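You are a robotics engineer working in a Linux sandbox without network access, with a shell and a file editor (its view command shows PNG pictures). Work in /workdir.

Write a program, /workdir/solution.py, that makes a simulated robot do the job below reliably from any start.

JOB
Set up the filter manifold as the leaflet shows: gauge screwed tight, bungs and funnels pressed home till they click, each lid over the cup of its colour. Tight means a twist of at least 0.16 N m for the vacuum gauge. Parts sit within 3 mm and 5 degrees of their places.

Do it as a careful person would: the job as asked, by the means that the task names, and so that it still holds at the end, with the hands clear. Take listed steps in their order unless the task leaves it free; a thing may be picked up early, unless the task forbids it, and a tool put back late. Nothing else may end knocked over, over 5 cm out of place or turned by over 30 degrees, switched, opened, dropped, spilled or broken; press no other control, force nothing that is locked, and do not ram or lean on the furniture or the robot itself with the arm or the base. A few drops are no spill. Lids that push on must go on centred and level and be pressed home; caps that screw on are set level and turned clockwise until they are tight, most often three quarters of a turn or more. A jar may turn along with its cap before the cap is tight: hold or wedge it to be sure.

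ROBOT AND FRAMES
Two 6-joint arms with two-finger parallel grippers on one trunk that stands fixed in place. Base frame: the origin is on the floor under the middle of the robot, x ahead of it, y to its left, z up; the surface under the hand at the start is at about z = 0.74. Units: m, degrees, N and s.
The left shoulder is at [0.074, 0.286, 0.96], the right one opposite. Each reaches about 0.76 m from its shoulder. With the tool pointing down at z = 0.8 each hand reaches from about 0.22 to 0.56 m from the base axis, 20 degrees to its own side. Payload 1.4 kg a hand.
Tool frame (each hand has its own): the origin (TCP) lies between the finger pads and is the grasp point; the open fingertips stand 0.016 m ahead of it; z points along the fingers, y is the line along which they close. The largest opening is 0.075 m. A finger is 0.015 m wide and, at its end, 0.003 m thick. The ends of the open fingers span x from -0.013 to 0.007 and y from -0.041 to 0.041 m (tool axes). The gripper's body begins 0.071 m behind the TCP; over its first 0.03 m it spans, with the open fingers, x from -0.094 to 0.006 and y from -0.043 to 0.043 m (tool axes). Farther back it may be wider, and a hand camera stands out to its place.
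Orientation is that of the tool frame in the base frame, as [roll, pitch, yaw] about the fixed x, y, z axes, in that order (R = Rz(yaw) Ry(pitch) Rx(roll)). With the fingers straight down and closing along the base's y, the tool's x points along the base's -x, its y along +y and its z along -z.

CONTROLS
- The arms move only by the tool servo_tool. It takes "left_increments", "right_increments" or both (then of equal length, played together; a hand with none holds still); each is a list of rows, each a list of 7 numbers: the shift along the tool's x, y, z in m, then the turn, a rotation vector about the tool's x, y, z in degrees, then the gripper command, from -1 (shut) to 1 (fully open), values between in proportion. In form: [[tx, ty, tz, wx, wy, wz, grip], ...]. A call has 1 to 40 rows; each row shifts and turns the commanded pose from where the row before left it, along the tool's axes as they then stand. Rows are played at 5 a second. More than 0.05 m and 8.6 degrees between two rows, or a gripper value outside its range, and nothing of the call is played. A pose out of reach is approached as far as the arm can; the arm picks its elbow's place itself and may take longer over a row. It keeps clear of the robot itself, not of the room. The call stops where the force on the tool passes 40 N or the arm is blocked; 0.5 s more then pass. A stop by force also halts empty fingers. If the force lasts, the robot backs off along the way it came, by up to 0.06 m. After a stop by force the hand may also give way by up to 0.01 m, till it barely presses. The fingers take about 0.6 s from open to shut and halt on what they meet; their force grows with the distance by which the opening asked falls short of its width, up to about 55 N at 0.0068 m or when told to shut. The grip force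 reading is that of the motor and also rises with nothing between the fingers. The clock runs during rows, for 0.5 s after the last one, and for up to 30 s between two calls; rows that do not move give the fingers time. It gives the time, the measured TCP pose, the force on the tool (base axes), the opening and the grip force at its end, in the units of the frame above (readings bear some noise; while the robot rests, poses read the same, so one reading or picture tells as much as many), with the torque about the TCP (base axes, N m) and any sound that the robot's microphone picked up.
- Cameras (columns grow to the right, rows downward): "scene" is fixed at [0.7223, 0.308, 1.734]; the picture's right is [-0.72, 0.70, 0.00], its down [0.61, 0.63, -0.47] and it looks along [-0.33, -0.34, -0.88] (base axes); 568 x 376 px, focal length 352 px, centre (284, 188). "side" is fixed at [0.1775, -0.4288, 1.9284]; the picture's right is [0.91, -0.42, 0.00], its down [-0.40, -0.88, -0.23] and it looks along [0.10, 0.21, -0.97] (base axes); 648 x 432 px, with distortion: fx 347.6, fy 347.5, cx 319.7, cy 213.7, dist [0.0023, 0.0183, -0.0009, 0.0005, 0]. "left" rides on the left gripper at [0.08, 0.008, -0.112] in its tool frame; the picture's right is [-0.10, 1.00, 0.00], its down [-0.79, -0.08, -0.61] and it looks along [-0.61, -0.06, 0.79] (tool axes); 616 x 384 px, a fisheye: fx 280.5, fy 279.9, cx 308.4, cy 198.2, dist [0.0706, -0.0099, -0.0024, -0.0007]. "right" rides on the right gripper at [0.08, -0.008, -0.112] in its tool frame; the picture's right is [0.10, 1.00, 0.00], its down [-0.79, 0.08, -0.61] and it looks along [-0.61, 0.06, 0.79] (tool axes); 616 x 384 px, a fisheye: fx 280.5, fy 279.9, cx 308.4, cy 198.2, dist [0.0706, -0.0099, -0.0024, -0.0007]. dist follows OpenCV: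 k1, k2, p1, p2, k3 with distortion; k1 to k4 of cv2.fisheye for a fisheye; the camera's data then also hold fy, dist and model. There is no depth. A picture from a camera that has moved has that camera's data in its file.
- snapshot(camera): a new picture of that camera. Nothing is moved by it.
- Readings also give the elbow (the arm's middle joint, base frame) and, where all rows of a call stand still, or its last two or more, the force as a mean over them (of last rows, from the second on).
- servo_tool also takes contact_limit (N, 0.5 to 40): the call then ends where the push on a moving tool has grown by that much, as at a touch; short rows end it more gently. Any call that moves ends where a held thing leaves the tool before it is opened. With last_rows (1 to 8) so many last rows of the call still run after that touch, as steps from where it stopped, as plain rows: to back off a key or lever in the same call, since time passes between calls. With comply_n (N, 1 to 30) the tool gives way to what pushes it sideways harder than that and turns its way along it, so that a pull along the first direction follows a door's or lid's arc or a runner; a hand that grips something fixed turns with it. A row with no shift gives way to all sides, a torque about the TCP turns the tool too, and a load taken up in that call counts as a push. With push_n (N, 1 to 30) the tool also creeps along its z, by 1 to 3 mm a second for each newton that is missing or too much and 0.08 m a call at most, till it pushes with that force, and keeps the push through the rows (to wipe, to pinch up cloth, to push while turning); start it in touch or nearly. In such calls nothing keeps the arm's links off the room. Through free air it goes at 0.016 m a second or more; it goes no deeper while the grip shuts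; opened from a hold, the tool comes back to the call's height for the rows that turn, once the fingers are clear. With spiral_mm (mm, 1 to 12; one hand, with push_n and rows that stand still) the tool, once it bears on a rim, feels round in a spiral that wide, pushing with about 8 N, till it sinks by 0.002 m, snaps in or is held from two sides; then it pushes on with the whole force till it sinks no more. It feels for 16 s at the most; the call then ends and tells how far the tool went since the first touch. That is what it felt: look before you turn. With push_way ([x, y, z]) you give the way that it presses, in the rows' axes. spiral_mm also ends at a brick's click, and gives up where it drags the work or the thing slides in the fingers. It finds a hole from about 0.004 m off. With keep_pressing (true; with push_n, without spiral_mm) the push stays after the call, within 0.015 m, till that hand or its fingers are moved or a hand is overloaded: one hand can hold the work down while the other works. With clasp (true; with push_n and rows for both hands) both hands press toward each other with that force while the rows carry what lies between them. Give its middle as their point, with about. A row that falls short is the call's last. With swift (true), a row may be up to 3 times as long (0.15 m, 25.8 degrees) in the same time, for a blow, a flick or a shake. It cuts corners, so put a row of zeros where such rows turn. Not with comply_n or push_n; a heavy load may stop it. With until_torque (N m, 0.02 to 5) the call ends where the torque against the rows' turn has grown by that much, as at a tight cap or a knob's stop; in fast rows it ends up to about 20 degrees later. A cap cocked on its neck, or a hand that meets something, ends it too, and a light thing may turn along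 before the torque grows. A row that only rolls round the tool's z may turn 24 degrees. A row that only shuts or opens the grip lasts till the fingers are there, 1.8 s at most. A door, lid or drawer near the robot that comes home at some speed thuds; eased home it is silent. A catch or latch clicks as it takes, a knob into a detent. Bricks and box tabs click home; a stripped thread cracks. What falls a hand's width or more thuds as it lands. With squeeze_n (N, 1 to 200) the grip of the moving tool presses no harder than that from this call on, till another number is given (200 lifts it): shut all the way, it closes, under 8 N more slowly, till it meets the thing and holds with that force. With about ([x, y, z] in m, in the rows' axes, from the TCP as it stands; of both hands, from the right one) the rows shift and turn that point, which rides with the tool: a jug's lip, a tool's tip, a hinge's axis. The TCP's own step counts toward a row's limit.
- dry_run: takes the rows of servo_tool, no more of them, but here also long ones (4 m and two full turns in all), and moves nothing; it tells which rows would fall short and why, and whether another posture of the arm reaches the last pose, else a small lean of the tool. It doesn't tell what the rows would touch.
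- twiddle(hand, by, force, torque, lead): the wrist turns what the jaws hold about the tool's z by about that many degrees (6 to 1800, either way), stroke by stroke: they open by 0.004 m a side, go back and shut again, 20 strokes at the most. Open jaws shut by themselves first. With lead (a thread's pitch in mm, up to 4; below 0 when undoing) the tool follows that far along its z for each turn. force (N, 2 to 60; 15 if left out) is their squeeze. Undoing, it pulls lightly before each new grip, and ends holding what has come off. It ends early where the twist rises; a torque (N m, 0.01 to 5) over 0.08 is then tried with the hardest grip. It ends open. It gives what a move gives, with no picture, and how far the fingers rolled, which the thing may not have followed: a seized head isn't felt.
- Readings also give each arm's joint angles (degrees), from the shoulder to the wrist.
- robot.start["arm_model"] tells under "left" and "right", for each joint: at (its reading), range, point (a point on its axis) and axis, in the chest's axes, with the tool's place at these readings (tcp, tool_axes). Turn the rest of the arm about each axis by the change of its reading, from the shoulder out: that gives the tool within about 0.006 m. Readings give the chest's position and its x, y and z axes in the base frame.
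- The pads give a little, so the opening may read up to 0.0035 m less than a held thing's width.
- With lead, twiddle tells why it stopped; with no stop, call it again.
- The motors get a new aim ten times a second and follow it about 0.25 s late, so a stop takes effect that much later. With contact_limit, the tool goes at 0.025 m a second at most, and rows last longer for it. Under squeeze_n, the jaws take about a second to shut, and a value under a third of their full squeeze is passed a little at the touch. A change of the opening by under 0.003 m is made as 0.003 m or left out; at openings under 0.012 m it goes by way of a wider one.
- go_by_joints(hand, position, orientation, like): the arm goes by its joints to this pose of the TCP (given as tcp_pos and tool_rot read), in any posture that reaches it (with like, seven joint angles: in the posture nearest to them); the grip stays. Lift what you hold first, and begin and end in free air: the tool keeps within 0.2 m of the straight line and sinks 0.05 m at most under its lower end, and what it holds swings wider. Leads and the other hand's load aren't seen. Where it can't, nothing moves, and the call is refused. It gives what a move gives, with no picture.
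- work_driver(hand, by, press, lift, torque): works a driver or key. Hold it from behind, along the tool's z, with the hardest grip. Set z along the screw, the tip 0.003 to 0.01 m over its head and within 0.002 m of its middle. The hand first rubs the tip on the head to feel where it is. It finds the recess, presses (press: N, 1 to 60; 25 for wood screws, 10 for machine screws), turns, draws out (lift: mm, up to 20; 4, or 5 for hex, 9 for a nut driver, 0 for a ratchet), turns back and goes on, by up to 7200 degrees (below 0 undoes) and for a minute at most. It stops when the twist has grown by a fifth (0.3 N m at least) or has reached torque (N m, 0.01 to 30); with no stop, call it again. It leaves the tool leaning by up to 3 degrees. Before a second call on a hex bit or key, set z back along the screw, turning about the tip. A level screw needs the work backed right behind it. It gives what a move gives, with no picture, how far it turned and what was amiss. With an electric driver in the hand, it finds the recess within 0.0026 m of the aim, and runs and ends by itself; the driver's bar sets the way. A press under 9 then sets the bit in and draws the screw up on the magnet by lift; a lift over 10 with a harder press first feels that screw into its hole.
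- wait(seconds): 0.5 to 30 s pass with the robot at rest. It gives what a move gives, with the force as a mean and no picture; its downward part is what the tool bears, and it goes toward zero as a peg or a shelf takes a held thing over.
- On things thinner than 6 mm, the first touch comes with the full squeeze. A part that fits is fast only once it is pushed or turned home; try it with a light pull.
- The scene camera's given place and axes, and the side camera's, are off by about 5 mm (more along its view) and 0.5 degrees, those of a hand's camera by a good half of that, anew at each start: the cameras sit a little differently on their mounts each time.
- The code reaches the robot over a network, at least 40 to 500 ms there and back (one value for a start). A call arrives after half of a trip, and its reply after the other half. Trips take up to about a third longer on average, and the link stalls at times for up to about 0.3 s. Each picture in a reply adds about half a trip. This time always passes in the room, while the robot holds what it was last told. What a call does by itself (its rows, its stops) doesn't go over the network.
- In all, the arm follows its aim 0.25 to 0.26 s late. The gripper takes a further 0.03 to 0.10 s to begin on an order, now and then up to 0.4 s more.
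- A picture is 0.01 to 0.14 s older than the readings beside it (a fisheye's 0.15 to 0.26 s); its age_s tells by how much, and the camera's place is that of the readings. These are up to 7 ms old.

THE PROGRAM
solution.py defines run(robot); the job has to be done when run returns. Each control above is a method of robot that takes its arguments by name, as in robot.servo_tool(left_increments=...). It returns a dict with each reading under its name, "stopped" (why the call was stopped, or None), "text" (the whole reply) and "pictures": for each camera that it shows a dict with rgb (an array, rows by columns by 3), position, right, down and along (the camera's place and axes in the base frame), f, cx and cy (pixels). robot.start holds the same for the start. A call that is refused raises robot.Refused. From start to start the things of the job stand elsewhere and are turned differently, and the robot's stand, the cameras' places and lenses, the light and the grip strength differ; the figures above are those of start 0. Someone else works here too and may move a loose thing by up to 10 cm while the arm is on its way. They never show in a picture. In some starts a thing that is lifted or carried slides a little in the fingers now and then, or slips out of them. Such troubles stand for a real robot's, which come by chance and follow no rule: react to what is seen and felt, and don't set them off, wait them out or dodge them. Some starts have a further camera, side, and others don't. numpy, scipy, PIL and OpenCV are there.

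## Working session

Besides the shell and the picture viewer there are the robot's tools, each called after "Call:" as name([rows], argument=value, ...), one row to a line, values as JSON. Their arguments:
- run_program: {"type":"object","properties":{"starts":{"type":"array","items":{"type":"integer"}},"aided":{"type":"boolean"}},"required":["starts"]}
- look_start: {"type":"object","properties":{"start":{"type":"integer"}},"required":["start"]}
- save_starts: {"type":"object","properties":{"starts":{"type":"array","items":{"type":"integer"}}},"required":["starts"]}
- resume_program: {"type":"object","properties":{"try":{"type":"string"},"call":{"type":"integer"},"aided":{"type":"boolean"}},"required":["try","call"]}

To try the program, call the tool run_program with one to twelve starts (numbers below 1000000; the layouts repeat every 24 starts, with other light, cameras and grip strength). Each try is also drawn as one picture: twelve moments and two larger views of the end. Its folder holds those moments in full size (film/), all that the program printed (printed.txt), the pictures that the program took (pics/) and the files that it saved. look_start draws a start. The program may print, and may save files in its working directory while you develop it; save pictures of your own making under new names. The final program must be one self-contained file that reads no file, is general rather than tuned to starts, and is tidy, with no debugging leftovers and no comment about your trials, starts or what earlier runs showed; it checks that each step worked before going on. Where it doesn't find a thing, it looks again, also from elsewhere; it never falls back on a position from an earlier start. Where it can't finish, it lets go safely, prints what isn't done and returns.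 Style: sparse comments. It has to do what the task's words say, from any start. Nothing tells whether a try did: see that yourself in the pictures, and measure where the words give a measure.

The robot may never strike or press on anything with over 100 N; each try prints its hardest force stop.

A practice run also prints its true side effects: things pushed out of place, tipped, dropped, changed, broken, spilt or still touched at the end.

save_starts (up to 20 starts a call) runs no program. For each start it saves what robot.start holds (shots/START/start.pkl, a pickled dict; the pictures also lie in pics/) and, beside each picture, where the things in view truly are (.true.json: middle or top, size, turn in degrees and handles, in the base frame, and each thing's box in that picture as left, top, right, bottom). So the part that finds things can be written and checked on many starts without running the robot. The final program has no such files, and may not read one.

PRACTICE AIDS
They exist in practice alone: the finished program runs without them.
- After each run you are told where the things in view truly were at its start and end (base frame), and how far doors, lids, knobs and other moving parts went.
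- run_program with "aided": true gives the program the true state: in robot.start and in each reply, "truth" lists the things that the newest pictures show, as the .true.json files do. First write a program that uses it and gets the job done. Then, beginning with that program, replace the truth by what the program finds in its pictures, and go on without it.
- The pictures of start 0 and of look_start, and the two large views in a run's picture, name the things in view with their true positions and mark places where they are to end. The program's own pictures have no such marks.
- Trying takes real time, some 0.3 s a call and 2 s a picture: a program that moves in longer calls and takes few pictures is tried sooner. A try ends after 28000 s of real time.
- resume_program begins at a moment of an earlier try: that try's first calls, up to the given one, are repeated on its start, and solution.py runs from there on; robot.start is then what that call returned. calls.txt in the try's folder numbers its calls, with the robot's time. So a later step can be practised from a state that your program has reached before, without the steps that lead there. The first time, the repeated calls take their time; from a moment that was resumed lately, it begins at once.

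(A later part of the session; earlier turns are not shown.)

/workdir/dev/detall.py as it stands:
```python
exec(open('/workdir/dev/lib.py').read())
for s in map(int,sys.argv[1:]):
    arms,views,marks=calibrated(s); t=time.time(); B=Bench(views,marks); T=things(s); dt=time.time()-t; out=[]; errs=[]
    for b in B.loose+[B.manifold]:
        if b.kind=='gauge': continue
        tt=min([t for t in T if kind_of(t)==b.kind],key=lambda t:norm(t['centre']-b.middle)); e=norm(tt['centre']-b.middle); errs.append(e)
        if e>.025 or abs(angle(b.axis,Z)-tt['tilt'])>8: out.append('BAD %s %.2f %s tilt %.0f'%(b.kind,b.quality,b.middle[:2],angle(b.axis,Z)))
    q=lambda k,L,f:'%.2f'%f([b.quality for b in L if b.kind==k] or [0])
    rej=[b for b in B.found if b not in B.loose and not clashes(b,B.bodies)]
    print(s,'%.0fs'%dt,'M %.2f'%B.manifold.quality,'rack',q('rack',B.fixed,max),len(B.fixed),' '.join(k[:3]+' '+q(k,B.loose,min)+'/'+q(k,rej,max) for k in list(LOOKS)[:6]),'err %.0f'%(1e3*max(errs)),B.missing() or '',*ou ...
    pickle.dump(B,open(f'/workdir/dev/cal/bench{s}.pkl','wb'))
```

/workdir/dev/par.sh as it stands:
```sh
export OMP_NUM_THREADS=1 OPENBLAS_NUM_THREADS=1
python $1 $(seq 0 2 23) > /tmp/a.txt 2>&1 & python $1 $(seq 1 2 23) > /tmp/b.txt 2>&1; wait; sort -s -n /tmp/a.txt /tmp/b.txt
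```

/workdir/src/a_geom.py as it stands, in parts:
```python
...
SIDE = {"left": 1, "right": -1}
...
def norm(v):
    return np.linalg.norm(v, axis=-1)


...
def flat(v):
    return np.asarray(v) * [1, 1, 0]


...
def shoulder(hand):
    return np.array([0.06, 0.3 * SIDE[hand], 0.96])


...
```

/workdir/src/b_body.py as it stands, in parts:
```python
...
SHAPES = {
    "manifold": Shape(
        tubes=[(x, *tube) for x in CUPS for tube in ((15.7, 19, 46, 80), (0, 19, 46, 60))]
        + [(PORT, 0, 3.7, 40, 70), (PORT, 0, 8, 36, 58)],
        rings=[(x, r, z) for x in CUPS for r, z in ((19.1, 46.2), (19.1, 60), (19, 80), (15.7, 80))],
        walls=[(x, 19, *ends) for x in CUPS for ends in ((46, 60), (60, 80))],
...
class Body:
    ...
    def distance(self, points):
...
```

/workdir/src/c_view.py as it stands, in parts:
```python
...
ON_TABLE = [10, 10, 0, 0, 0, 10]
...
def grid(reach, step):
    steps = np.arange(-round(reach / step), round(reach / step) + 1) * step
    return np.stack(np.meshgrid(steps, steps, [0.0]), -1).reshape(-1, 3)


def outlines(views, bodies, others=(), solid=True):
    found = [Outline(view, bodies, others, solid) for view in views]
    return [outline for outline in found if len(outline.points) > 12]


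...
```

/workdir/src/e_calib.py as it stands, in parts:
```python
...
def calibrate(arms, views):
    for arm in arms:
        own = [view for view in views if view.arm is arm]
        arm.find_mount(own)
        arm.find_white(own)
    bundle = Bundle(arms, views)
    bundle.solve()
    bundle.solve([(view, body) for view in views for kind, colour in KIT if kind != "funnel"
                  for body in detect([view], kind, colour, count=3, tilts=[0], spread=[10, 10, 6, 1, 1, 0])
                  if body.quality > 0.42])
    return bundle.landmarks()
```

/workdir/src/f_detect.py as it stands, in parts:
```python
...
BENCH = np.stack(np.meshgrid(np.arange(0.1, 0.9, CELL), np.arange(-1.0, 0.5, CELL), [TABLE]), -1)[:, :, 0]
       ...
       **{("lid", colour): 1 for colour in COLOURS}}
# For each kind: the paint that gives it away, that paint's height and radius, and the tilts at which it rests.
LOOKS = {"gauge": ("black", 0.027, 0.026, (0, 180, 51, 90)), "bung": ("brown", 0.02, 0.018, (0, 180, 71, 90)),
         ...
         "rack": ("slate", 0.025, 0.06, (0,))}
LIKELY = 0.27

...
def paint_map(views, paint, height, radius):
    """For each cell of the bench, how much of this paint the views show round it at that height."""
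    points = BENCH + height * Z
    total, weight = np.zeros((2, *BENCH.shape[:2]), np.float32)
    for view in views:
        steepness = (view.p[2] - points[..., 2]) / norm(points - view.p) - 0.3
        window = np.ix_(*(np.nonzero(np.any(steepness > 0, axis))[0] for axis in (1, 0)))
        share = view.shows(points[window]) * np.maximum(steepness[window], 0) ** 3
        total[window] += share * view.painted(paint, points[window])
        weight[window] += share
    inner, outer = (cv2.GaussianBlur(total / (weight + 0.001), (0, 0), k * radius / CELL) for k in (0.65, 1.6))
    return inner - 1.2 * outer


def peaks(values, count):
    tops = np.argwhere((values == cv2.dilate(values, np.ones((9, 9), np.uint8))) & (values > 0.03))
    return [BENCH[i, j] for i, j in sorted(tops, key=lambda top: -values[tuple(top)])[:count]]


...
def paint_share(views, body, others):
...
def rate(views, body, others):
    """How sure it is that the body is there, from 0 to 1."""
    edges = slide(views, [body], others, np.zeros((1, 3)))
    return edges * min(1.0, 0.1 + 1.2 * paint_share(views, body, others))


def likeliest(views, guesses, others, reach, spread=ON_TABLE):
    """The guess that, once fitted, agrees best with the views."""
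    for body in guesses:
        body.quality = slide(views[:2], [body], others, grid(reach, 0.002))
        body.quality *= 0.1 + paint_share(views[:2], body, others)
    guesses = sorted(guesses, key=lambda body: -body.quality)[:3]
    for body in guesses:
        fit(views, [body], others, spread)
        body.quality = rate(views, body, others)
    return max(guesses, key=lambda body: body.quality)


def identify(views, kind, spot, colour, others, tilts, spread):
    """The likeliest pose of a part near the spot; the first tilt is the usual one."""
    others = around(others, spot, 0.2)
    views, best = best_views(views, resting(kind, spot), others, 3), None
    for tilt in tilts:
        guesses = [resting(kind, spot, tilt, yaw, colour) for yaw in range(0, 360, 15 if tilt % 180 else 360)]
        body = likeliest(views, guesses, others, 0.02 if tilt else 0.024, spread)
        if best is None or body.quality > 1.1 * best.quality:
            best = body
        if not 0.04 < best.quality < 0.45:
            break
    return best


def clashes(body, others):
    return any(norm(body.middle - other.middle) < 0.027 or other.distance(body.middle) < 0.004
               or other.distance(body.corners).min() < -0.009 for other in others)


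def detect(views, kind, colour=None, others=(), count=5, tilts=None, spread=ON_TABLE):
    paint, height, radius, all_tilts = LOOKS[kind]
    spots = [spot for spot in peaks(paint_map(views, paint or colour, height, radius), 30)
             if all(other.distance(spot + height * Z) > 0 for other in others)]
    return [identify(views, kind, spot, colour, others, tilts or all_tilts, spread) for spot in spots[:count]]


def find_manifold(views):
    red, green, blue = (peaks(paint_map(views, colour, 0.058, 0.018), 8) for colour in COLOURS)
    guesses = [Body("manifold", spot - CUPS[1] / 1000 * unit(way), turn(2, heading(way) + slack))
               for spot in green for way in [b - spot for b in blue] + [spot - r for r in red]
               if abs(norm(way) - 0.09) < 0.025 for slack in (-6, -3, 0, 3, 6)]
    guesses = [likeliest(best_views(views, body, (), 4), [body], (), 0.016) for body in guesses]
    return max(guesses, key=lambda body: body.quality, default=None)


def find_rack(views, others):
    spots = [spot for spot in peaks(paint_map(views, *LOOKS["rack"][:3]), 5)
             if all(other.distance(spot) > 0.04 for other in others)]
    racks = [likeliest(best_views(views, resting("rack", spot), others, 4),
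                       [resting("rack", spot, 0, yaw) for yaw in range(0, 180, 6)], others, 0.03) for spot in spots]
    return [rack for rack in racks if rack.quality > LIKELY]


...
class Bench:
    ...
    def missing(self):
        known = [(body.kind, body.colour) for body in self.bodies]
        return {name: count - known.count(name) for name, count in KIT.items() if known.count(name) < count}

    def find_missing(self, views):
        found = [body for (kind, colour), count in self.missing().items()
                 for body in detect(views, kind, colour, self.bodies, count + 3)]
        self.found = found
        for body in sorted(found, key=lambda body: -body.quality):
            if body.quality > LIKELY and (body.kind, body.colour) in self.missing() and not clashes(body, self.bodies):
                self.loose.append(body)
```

View /workdir/view/m1.png

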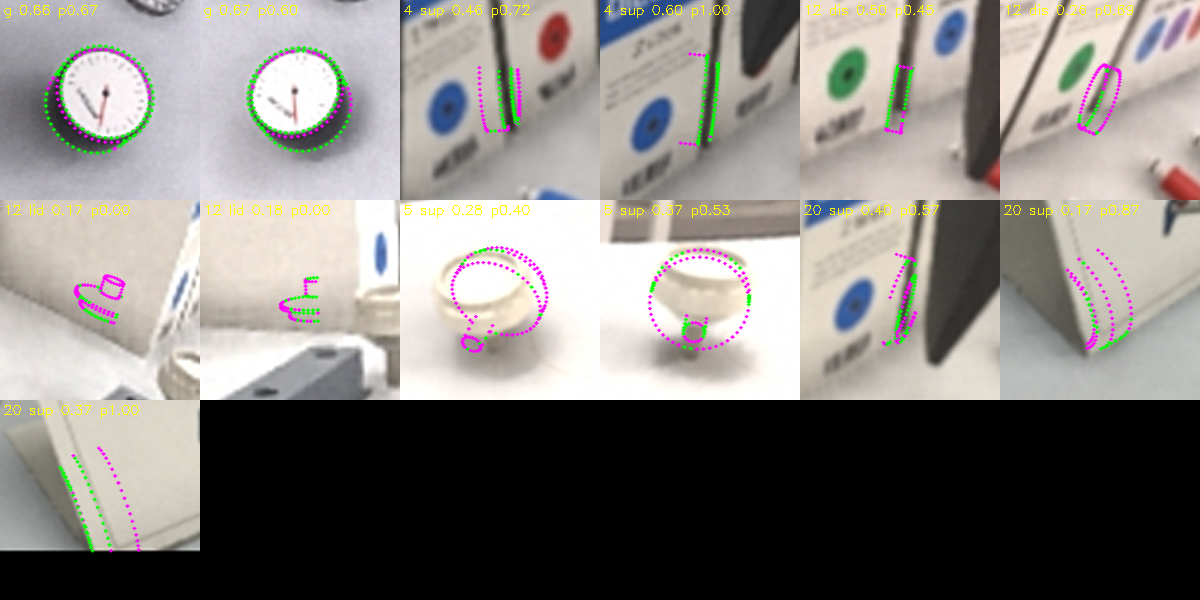

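```bash
cd /workdir && python - <<'E'
s=open('src/f_detect.py').read()
a=s.index('# For each kind: the paint'); b=s.index('LIKELY =')
s=s[:a]+'''# The paint that gives each kind away, with that paint's height and radius.
LOOKS = {"gauge": ("black", 0.02, 0.028), "bung": ("brown", 0.02, 0.018), "support": ("cream", 0.04, 0.024),
         "disc": ("speckled", 0.009, 0.018), "funnel": ("amber", 0.035, 0.028), "lid": (None, 0.012, 0.026),
         "rack": ("slate", 0.025, 0.06)}
# The tilts at which each kind can rest, and how readily each is believed.
RESTS = {"gauge": {0: 1, 180: 0.9, 51: 0.9, 90: 0.8}, "bung": {0: 1, 180: 0.95, 71: 0.9, 90: 0.9},
         "support": {0: 1, 58: 0.9, 180: 0.8, 90: 0.7}, "disc": {0: 1, 90: 0.65},
         "funnel": {90: 1, 0: 1, 180: 0.9}, "lid": {0: 1, 138: 0.9, 180: 0.85}}
'''+s[b:]
s=s.replace('''KIT = {''','''IN_REACH = np.minimum(*(norm(flat(BENCH - shoulder(hand))) for hand in SIDE)) < 0.8
KIT = {''')
s=s.replace("    return inner - 1.2 * outer","    return (inner - 1.2 * outer) * IN_REACH * weight / (weight + 0.02)")
s=s.replace('''    return edges * min(1.0, 0.1 + 1.2 * paint_share(views, body, others))''','''    shown = max((len(o.points) / o.possible for o in outlines(views, [body], others)), default=0)
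    return edges * min(1.0, 0.1 + 1.2 * paint_share(views, body, others)) * min(1.0, shown / 0.8)''')
s=s.replace('''    for tilt in tilts:
        guesses''','''    for tilt in tilts:
        belief = RESTS[kind][tilt]
        guesses''').replace('''        body = likeliest(views, guesses, others, 0.02 if tilt else 0.024, spread)
        if best is None or body.quality > 1.1 * best.quality:
            best = body
        if not 0.04 < best.quality < 0.45:
            break''','''        body = likeliest(views, guesses, others, 0.012 + 0.45 * SHAPES[kind].size, spread)
        body.quality *= belief
        if best is None or body.quality > best.quality:
            best = body
        if best.quality > 0.55:
            break''').replace("the first tilt is the usual one","among these tilts").replace("spot; among","spot, among")
a=s.index('def detect('); b=s.index('def find_manifold')
s=s[:a]+'''def detect(views, kind, colour, others, count, tilts, spread=ON_TABLE):
    paint, height, radius = LOOKS[kind]
    spots = [spot for spot in peaks(paint_map(views, paint or colour, height, radius), 40)
             if all(other.distance(spot + height * Z) > 0 and norm(flat(other.middle - spot)) > 0.02 for other in others)]
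    return [identify(views, kind, spot, colour, others, tilts, spread) for spot in spots[:count]]


'''+s[b:]
s=s.replace('*LOOKS["rack"][:3]), 5)','*LOOKS["rack"]), 3)')
a=s.index('    def find_missing')
s=s[:a]+'''    def find_missing(self, views):
        """Adds what the views show of the missing parts: first in their usual poses, then in any."""
        self.found = []
        for usual, least in ((True, 0.45), (False, LIKELY)):
            found = []
            for (kind, colour), count in self.missing().items():
                tilts = list(RESTS[kind])[:1 if usual else None]
                found += detect(views, kind, colour, self.bodies, count + (14 if kind == "gauge" else 3), tilts)
            self.found += found
            for body in sorted(found, key=lambda body: -body.quality):
                if body.quality > least and (body.kind, body.colour) in self.missing():
                    self.loose += [] if clashes(body, self.bodies) else [body]
'''
s=s.replace("grid(reach, 0.002))\n        body.quality *= 0.1","grid(reach, max(0.002, reach / 13)))\n        body.quality *= 0.1")
open('src/f_detect.py','w').write(s)
s=open('src/e_calib.py').read()
s=s.replace("detect([view], kind, colour, count=3, tilts=[0], spread=[10, 10, 6, 1, 1, 0])","detect([view], kind, colour, (), 3, [0], [10, 10, 6, 1, 1, 0])")
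open('src/e_calib.py','w').write(s)
E
sh dev/par.sh dev/detall.py
```

```text
0 13s M 0.58 rack 0.62 4 gau 0.54/0.18 bun 0.71/0.00 sup 0.51/0.00 dis 0.56/0.14 fun 0.46/0.00 lid 0.61/0.10 err 6 
1 15s M 0.62 rack 0.70 2 gau 0.54/0.08 bun 0.74/0.00 sup 0.48/0.03 dis 0.58/0.13 fun 0.49/0.00 lid 0.64/0.13 err 14 
2 20s M 0.59 rack 0.65 3 gau 0.64/0.04 bun 0.64/0.00 sup 0.31/0.00 dis 0.63/0.10 fun 0.51/0.00 lid 0.65/0.12 err 8 
3 13s M 0.62 rack 0.73 3 gau 0.71/0.06 bun 0.70/0.00 sup 0.52/0.12 dis 0.57/0.08 fun 0.48/0.00 lid 0.62/0.14 err 3 
4 17s M 0.55 rack 0.68 3 gau 0.58/0.03 bun 0.71/0.00 sup 0.48/0.08 dis 0.51/0.15 fun 0.45/0.00 lid 0.60/0.15 err 7 
5 19s M 0.59 rack 0.74 3 gau 0.47/0.06 bun 0.72/0.00 sup 0.28/0.19 dis 0.57/0.08 fun 0.46/0.00 lid 0.64/0.15 err 4 
6 11s M 0.58 rack 0.67 4 gau 0.53/0.08 bun 0.71/0.00 sup 0.49/0.01 dis 0.52/0.04 fun 0.46/0.00 lid 0.61/0.16 err 12 
7 12s M 0.63 rack 0.65 5 gau 0.55/0.05 bun 0.72/0.00 sup 0.47/0.00 dis 0.53/0.12 fun 0.45/0.00 lid 0.62/0.13 err 7 
8 33s M 0.57 rack 0.61 2 gau 0.00/0.16 bun 0.64/0.00 sup 0.38/0.18 dis 0.49/0.23 fun 0.50/0.00 lid 0.60/0.12 err 12 {('gauge', None): 1}
9 12s M 0.61 rack 0.71 3 gau 0.58/0.13 bun 0.76/0.00 sup 0.46/0.14 dis 0.62/0.09 fun 0.64/0.00 lid 0.65/0.15 err 4 
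10 12s M 0.62 rack 0.73 2 gau 0.59/0.04 bun 0.69/0.00 sup 0.52/0.08 dis 0.55/0.14 fun 0.48/0.00 lid 0.53/0.11 err 3 
11 10s M 0.58 rack 0.59 3 gau 0.63/0.14 bun 0.70/0.00 sup 0.52/0.08 dis 0.61/0.14 fun 0.55/0.00 lid 0.63/0.09 err 6 
12 10s M 0.62 rack 0.69 5 gau 0.62/0.07 bun 0.71/0.00 sup 0.48/0.09 dis 0.56/0.14 fun 0.55/0.00 lid 0.62/0.17 err 6 
13 11s M 0.57 rack 0.65 3 gau 0.57/0.09 bun 0.73/0.00 sup 0.49/0.00 dis 0.54/0.17 fun 0.43/0.00 lid 0.59/0.16 err 6 
14 11s M 0.59 rack 0.70 3 gau 0.63/0.08 bun 0.77/0.00 sup 0.50/0.04 dis 0.60/0.18 fun 0.51/0.00 lid 0.67/0.13 err 8 
15 12s M 0.60 rack 0.53 2 gau 0.61/0.06 bun 0.71/0.00 sup 0.49/0.13 dis 0.57/0.00 fun 0.54/0.00 lid 0.67/0.12 err 5 
16 10s M 0.61 rack 0.72 4 gau 0.63/0.08 bun 0.74/0.00 sup 0.52/0.16 dis 0.60/0.13 fun 0.47/0.00 lid 0.66/0.16 err 8 
17 10s M 0.58 rack 0.69 2 gau 0.63/0.13 bun 0.72/0.00 sup 0.48/0.15 dis 0.57/0.22 fun 0.54/0.00 lid 0.59/0.12 err 6 
18 9s M 0.64 rack 0.67 4 gau 0.50/0.13 bun 0.73/0.00 sup 0.47/0.00 dis 0.60/0.10 fun 0.47/0.00 lid 0.60/0.14 err 7 
19 12s M 0.58 rack 0.65 3 gau 0.68/0.13 bun 0.75/0.00 sup 0.52/0.06 dis 0.52/0.25 fun 0.58/0.00 lid 0.64/0.17 err 3 
20 34s M 0.55 rack 0.68 3 gau 0.00/0.19 bun 0.73/0.00 sup 0.44/0.12 dis 0.57/0.18 fun 0.56/0.00 lid 0.62/0.13 err 9 {('gauge', None): 1}
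21 19s M 0.57 rack 0.65 3 gau 0.55/0.07 bun 0.74/0.00 sup 0.35/0.06 dis 0.48/0.13 fun 0.53/0.00 lid 0.62/0.14 err 9 
22 16s M 0.58 rack 0.61 4 gau 0.53/0.07 bun 0.70/0.00 sup 0.35/0.00 dis 0.53/0.15 fun 0.48/0.00 lid 0.61/0.10 err 2 
23 17s M 0.54 rack 0.28 5 gau 0.59/0.06 bun 0.70/0.00 sup 0.44/0.00 dis 0.55/0.12 fun 0.38/0.00 lid 0.58/0.11 err 9 
```

```bash
cd /workdir && wc -l src/*.py dev/*.py && cat src/a_geom.py src/b_body.py
```

```text
   120 src/a_geom.py
   195 src/b_body.py
   204 src/c_view.py
   168 src/d_arm.py
   143 src/e_calib.py
   199 src/f_detect.py
    21 dev/an0.py
    37 dev/an1.py
    39 dev/an2.py
    62 dev/ba0.py
    83 dev/base0.py
    32 dev/cal0.py
     6 dev/calall.py
    23 dev/carve.py
    11 dev/detall.py
    31 dev/e1.py
    12 dev/e2.py
    15 dev/e3.py
    45 dev/exp_base.py
    34 dev/fing.py
    98 dev/geo.py
    47 dev/geo2.py
    69 dev/geo_head.py
    17 dev/kin.py
    62 dev/lib.py
     9 dev/lst.py
    14 dev/mont.py
    20 dev/rec.py
    10 dev/t1.py
    17 dev/t10.py
    29 dev/t11.py
    15 dev/t12.py
    26 dev/t13.py
    13 dev/t14.py
    20 dev/t15.py
     8 dev/t16.py
    29 dev/t17.py
    25 dev/t18.py
    13 dev/t19.py
     3 dev/t2.py
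    13 dev/t3.py
    15 dev/t4.py
     5 dev/t5.py
     8 dev/t6.py
    10 dev/t7.py
    26 dev/t8.py
    13 dev/t9.py
    10 dev/tri.py
    42 dev/vis0.py
  2166 total
"""Sets up the filter manifold: gauge, bungs, supports, discs, funnels, lids."""
import cv2
import numpy as np
import scipy.sparse as sparse
from scipy.sparse.csgraph import connected_components
from scipy.spatial import ConvexHull
from scipy.spatial.transform import Rotation

TABLE = 0.74
X, Y, Z = np.eye(3)
SIDE = {"left": 1, "right": -1}
OTHER = {"left": "right", "right": "left"}
OPEN = 0.075


# ---------------------------------------------------------------- geometry

def norm(v):
    return np.linalg.norm(v, axis=-1)


def unit(v):
    return v / (norm(v)[..., None] + 1e-12)


def flat(v):
    return np.asarray(v) * [1, 1, 0]


def spin(vector):
    return Rotation.from_rotvec(vector).as_matrix()


def rotvec(matrix):
    return Rotation.from_matrix(matrix).as_rotvec()


def turn(axis, degrees):
    """Rotation about coordinate axis 0, 1 or 2, for any array of angles."""
    a = np.radians(degrees)
    i, j = (axis + 1) % 3, (axis + 2) % 3
    R = np.zeros(np.shape(a) + (3, 3))
    R[..., axis, axis] = 1
    R[..., i, i] = R[..., j, j] = np.cos(a)
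    R[..., j, i] = np.sin(a)
    R[..., i, j] = -R[..., j, i]
    return R


def skew(v):
    return np.cross(np.eye(3), np.asarray(v)[..., None, :])


def angle(a, b):
    return np.degrees(np.arctan2(norm(np.cross(a, b)), np.sum(a * b, -1)))


def heading(v):
    return np.degrees(np.arctan2(v[..., 1], v[..., 0]))


def align(a, b):
    """The least rotation that takes direction a to b."""
    return spin(unit(np.cross(a, b)) * np.radians(angle(a, b)))


def tool(yaw, pitch):
    """Fingers down, leaning by pitch toward yaw; the camera trails behind."""
    return turn(2, yaw) @ turn(1, 180 - np.asarray(pitch))


# ---------------------------------------------------------------- kinematics

UPPER, FORE, FORE_BEND = 0.264, np.hypot(0.245, 0.06), np.arctan2(0.06, 0.245)
WRIST, TCP_OFFSET = 0.074, np.array([0.044, 0, 0.1663])
LOW = np.array([-148, -88, 2, -88, 2, -118])
HIGH = np.array([173, 118, 175, 88, 178, 118])


def shoulder(hand):
    return np.array([0.06, 0.3 * SIDE[hand], 0.96])


def chain(hand, q):
    """Tool pose, then a point on each joint's axis and these axes."""
    s = SIDE[hand]
    base = turn(2, -s * q[..., 0])
    out, across = base[..., 0], base[..., 1]
    slope = q[..., 1] + q[..., 2] - 90
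    upper, fore = np.radians(q[..., 1, None]), np.radians(slope[..., None]) - FORE_BEND
    wrist = base @ turn(1, slope + q[..., 3])
    R = wrist @ turn(2, s * (q[..., 4] - 90)) @ turn(0, -s * q[..., 5]) @ turn(1, 90)
    p1 = shoulder(hand) + 0.02 * out
    p2 = p1 + UPPER * (np.sin(upper) * out + np.cos(upper) * Z)
    p3 = p2 + FORE * (np.cos(fore) * out - np.sin(fore) * Z)
    p4 = p3 + WRIST * wrist[..., 0]
    points = np.stack([p1 - 0.02 * out, p1, p2, p3, p4, p4], -2)
    axes = np.stack([-s * base[..., 2], across, across, across, s * wrist[..., 2], -s * R[..., 2]], -2)
    return p4 + R @ TCP_OFFSET, R, points, axes


def ik(hand, p, R):
    """Joint angles and their margin to the limits in degrees (below 0: out of reach)."""
    s = SIDE[hand]
    w = p - R @ TCP_OFFSET - shoulder(hand)
    yaw = np.arctan2(w[..., 1], w[..., 0])
    across = np.cos(yaw)[..., None] * R[..., 1, :] - np.sin(yaw)[..., None] * R[..., 0, :]
    pitch = np.arctan2(-R[..., 2, 2], np.cos(yaw) * R[..., 0, 2] + np.sin(yaw) * R[..., 1, 2])
    pitch = np.where(pitch < -np.pi / 2, pitch + 2 * np.pi, pitch)
    r = np.hypot(w[..., 0], w[..., 1]) - 0.02 - WRIST * np.cos(pitch)
    z = w[..., 2] + WRIST * np.sin(pitch)
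    stretch = (r * r + z * z - UPPER ** 2 - FORE ** 2) / (2 * UPPER * FORE)
    bend = np.arccos(np.clip(stretch, -1, 1))
    lean = np.arctan2(r, z) - np.arctan2(FORE * np.sin(bend), UPPER + FORE * np.cos(bend))
    elbow = bend + FORE_BEND
    q = np.degrees(np.stack([-s * yaw, lean, elbow, pitch - lean - elbow + np.pi / 2,
                             np.pi / 2 + s * np.arcsin(np.clip(across[..., 2], -1, 1)),
                             -s * np.arctan2(across[..., 0], across[..., 1])], -1))
    margin = np.minimum(np.minimum(q - LOW, HIGH - q).min(-1), np.degrees(bend) / 2)
    return q, np.where(stretch > 1, 100 * (1 - stretch), margin)


# ---------------------------------------------------------------- shapes

class Shape:
    """Tubes (x, inner radius, outer radius, foot, top) and convex blocks, in mm.

    Rings (x, radius, z), walls (x, radius, foot, top) and lines are the edges that a picture shows.
    Paints (name, x, radius, z) are rings of one colour; the name None stands for the part's own colour.
    """

    def __init__(self, tubes=(), rings=(), walls=(), blocks=(), lines=(), paints=()):
        self.tubes = np.reshape(tubes, (-1, 5)) / 1000
        self.rings = np.reshape(rings, (-1, 3)) / 1000
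        self.walls = np.reshape(walls, (-1, 4)) / 1000
        hulls = [ConvexHull(np.array(block) / 1000) for block in blocks]
        self.blocks = [np.unique(hull.equations.round(6), axis=0) for hull in hulls]
        points, tangents = [np.zeros((0, 3))], [np.zeros((0, 3))]
        for a, b in np.reshape(lines, (-1, 2, 3)) / 1000:
            shares = np.linspace(0.12, 0.88, int(np.clip(norm(b - a) / 0.006, 4, 12)))[:, None]
            points.append(a + shares * (b - a))
            tangents.append(np.tile(unit(b - a), (len(shares), 1)))
        for x, r, z in self.rings:
            spokes = turn(2, np.arange(0, 360, 7.5 if r > 0.012 else 18))
            points.append([x, 0, z] + r * spokes[..., 0])
            tangents.append(spokes[..., 1])
        self.points, self.tangents = np.concatenate(points), np.concatenate(tangents)
        spokes = turn(2, np.arange(0, 360, 15))[..., 0]
        self.paints = {name: np.concatenate([[x, 0, z] + r * spokes for n, x, r, z in paints if n == name]) / 1000
                       for name, *_ in paints}
        self.corners = np.concatenate([[x, 0, z] + r * spokes for x, _, r, *ends in self.tubes for z in ends]
                                      + [hull.points[hull.vertices] for hull in hulls])
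        self.height = self.corners[:, 2].max()
        self.middle = (self.corners.min(0) + self.corners.max(0)) / 2
        self.size = norm(self.corners - self.middle).max()


def creases(*blocks):
    lines = []
    for hull in map(ConvexHull, blocks):
        lines += [hull.points[np.delete(hull.simplices[i], k)] for i, near in enumerate(hull.neighbors)
                  for k, j in enumerate(near) if i < j and hull.equations[i, :3] @ hull.equations[j, :3] < 0.99]
    return lines


def box(xs, ys, zs):
    return [(x, y, z) for x in xs for y in ys for z in zs]


def prism(xs, half_profile):
    return [(x, s * y, z) for x in xs for y, z in half_profile for s in (-1, 1)]


COLOURS = ("red", "green", "blue")
CUPS, PORT = (-130.5, -40.5, 49.5), 124.5
PLATES = [prism(xs, [(55, 1), (55, 11.5), (18, 48)]) for xs in ((-181.5, -169.5), (148.5, 160.5))]
PIPES = [prism((-170, 149), [(5.5, 19), (13, 26.5), (13, 37.5), (5.5, 45)]), box((160, 181.5), (-5, 5), (27, 37))]
RACK = [box((-101, 101), (-16, 16), (2, 31)), box((-115, 115), (-18, 18), (0, 3))]
SHAPES = {
    "manifold": Shape(
        tubes=[(x, *tube) for x in CUPS for tube in ((15.7, 19, 46, 80), (0, 19, 46, 60))]
        + [(PORT, 0, 3.7, 40, 70), (PORT, 0, 8, 36, 58)],
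        rings=[(x, r, z) for x in CUPS for r, z in ((19.1, 46.2), (19.1, 60), (19, 80), (15.7, 80))],
        walls=[(x, 19, *ends) for x in CUPS for ends in ((46, 60), (60, 80))],
        blocks=PLATES + PIPES, lines=creases(*PLATES),
        paints=[(colour, x, r, z) for colour, x in zip(COLOURS, CUPS) for r, z in ((19, 53), (10, 60))]),
    "rack": Shape(
        blocks=RACK, lines=creases(RACK[0]), rings=[(x, 6.5, 31) for x in (-85, 0, 85)],
        paints=[("slate", x, 10, 31) for x in (-85, -40, 40, 85)]),
    "gauge": Shape(
        tubes=[(0, 4, 10, 0, 18), (0, 0, 24, 17, 37)],
        rings=[(0, 10, 0), (0, 24, 17), (0, 24, 36.7), (0, 22, 37)],
        walls=[(0, 10, 0, 17), (0, 24, 17, 37)],
        paints=[("black", 0, 24, 26), ("black", 0, 18, 17), ("white", 0, 14, 37)]),
    "bung": Shape(
        tubes=[(0, 7.5, 13.6, 0, 17), (0, 7.5, 19, 16, 28)],
        rings=[(0, 13.6, 0.5), (0, 18.9, 15.8), (0, 19, 28), (0, 7.5, 28)],
        walls=[(0, 14, 0, 16), (0, 19, 16, 28)],
        paints=[("brown", 0, 14, 28), ("brown", 0, 19, 22), ("brown", 0, 13.6, 8)]),
    "support": Shape(
        tubes=[(0, 0, 5.5, 0, 30), (0, 0, 12, 26, 33), (0, 0, 19, 32, 38), (0, 0, 27, 37, 49),
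               (0, 21.3, 23.6, 48, 56)],
        rings=[(0, 5.2, 0), (0, 26.8, 37), (0, 27, 49), (0, 23.5, 56), (0, 21.4, 56), (0, 21.2, 51.2)],
        walls=[(0, 5.2, 0, 22), (0, 27, 37, 49)],
        paints=[("cream", 0, 14, 51), ("cream", 0, 27, 43), ("cream", 0, 19, 33)]),
    "disc": Shape(
        tubes=[(0, 0, 20, 0, 10)], rings=[(0, 20, 1), (0, 20, 9.7)], walls=[(0, 20, 0, 10)],
        paints=[("speckled", 0, 7, 10), ("speckled", 0, 15, 10)]),
    "funnel": Shape(
        tubes=[(0, 25.5, 27.7, 0, 75)],
        rings=[(0, 27.5, 0), (0, 25.5, 0), (0, 27.5, 16), (0, 27.6, 75)],
        walls=[(0, 27.6, 0, 16), (0, 27.6, 16, 75)],
        paints=[("black", 0, 27.7, 8), ("black", 0, 25.5, 8), ("amber", 0, 27.7, 40), ("amber", 0, 27.7, 65)]),
    "lid": Shape(
        tubes=[(0, 0, 22, 0, 9), (0, 0, 29, 7.7, 10), (0, 0, 7, 9, 17), (0, 0, 8.8, 16, 28)],
        rings=[(0, 22, 0), (0, 29, 7.7), (0, 29, 10), (0, 8.6, 16), (0, 8.6, 28)],
        walls=[(0, 22, 0, 8), (0, 8.7, 16, 28)],
        paints=[(None, 0, 25, 10), (None, 0, 14, 10), (None, 0, 16, 0)]),
}


def finger_blocks(gap):
    waist = box((-32, 8.5), (0, 7), [-15])
    tip = box((-3, 6), (0, 2.5), [16]) + box((-15, 8), (0, 4.3), [3]) + waist
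    root = waist + box((-66, 9), (0, 19), [-45]) + box((-95, 2), (0, 19), [-64])
    return [(np.array(block) + [0, 500 * gap, 0]) * [1, s, 1] for s in (-1, 1) for block in (tip, root)]


def gripper(gap):
    """The fingers and the palm in the tool frame."""
    lines = np.array([[(7.4, 2.2, 14), (8.2, 6.6, -14.7)], [(8.2, 6.6, -14.7), (9.1, 16.2, -40)],
                      [(-2.6, 0, 15), (-14.3, 0, 3)], [(-14.3, 0, 3), (-29.4, 0, -20)],
                      [(7.4, 0.6, 13), (7.4, 1.8, 13)]]) + [0, 500 * gap, 0]
    return Shape(blocks=finger_blocks(gap) + [PALM], lines=[lines, lines * [1, -1, 1]])


PALM = box((-100, 7), (-56, 56), (-86, -63))


class Body:
    """A shape at a pose; a round part's origin is the middle of its foot."""

    def __init__(self, kind, p, R, colour=None, shape=None):
        self.kind, self.p, self.R, self.colour = kind, np.array(p, float), np.array(R, float), colour
        self.shape = shape or SHAPES[kind]
        self.quality = 0.0

    def at(self, p, R=None):
        return Body(self.kind, p, self.R if R is None else R, self.colour, self.shape)

    @property
    def axis(self):
        return self.R[:, 2]

    @property
    def middle(self):
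        return self.p + self.R @ self.shape.middle

    @property
    def top(self):
        return self.p + self.axis * self.shape.height

    @property
    def corners(self):
        return self.p + self.shape.corners @ self.R.T

    def move(self, shift, rotation=np.eye(3), pivot=0.0):
        self.p, self.R = rotation @ (self.p - pivot) + pivot + shift, rotation @ self.R

    def edges(self, eye):
        shape, eye = self.shape, (eye - self.p) @ self.R
        points, tangents = [shape.points], [shape.tangents]
        for x, r, foot, top in shape.walls:
            away = flat(eye - x * X)
            if norm(away) > 1.05 * r:
                spread = np.degrees(np.arccos(r / norm(away)))
                heights = foot + (top - foot) * np.linspace(0.15, 0.85, 12 if top - foot > 0.03 else 4)
                for spoke in turn(2, heading(away) + np.array([-spread, spread]))[..., 0]:
                    points.append(x * X + r * spoke + heights[:, None] * Z)
                    tangents.append(np.tile(Z, (len(heights), 1)))
        return np.concatenate(points) @ self.R.T + self.p, np.concatenate(tangents) @ self.R.T

    def hides(self, points, eye, grow):
        """Which points the body, grown by some margin, hides from the eye."""
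        start = (points - self.p) @ self.R
        way = (eye - points) @ self.R
        way[np.abs(way) < 1e-9] = 1e-9
        hidden = np.zeros(len(points), bool)
        if not np.any(norm(np.cross(self.shape.middle - start, unit(way))) < self.shape.size + 0.002):
            return hidden
        for x, inner, outer, foot, top in self.shape.tubes:
            ends = (np.array([[foot - grow], [top + grow]]) - start[:, 2]) / way[:, 2]
            first, last = np.maximum(ends.min(0), 0), np.minimum(ends.max(0), 1)
            s, w = start[:, :2] - [x, 0], way[:, :2]
            nearest = np.clip(-np.sum(s * w, 1) / np.sum(w * w, 1), first, last)
            radii = norm(s + np.array([nearest, first, last])[..., None] * w)
            hidden |= (first < last) & (radii[0] < outer + grow) & (radii.max(0) > inner - grow)
        for planes in self.shape.blocks:
            rate = way @ planes[:, :3].T + 1e-12
            cross = (grow - start @ planes[:, :3].T - planes[:, 3]) / rate
            hidden |= np.where(rate < 0, cross, 0).max(1) < np.where(rate > 0, cross, 1).min(1)
        return hidden

    def distance(self, points):
        local = (points - self.p) @ self.R
        least = np.full(local.shape[:-1], np.inf)
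        for x, inner, outer, foot, top in self.shape.tubes:
            r = np.hypot(local[..., 0] - x, local[..., 1])
            side = np.maximum(r - outer, inner - r) if inner else r - outer
            end = np.maximum(foot - local[..., 2], local[..., 2] - top)
            outside = np.hypot(np.maximum(side, 0), np.maximum(end, 0))
            least = np.minimum(least, outside + np.minimum(np.maximum(side, end), 0))
        for planes in self.shape.blocks:
            least = np.minimum(least, np.max(local @ planes[:, :3].T + planes[:, 3], -1))
        return least
```

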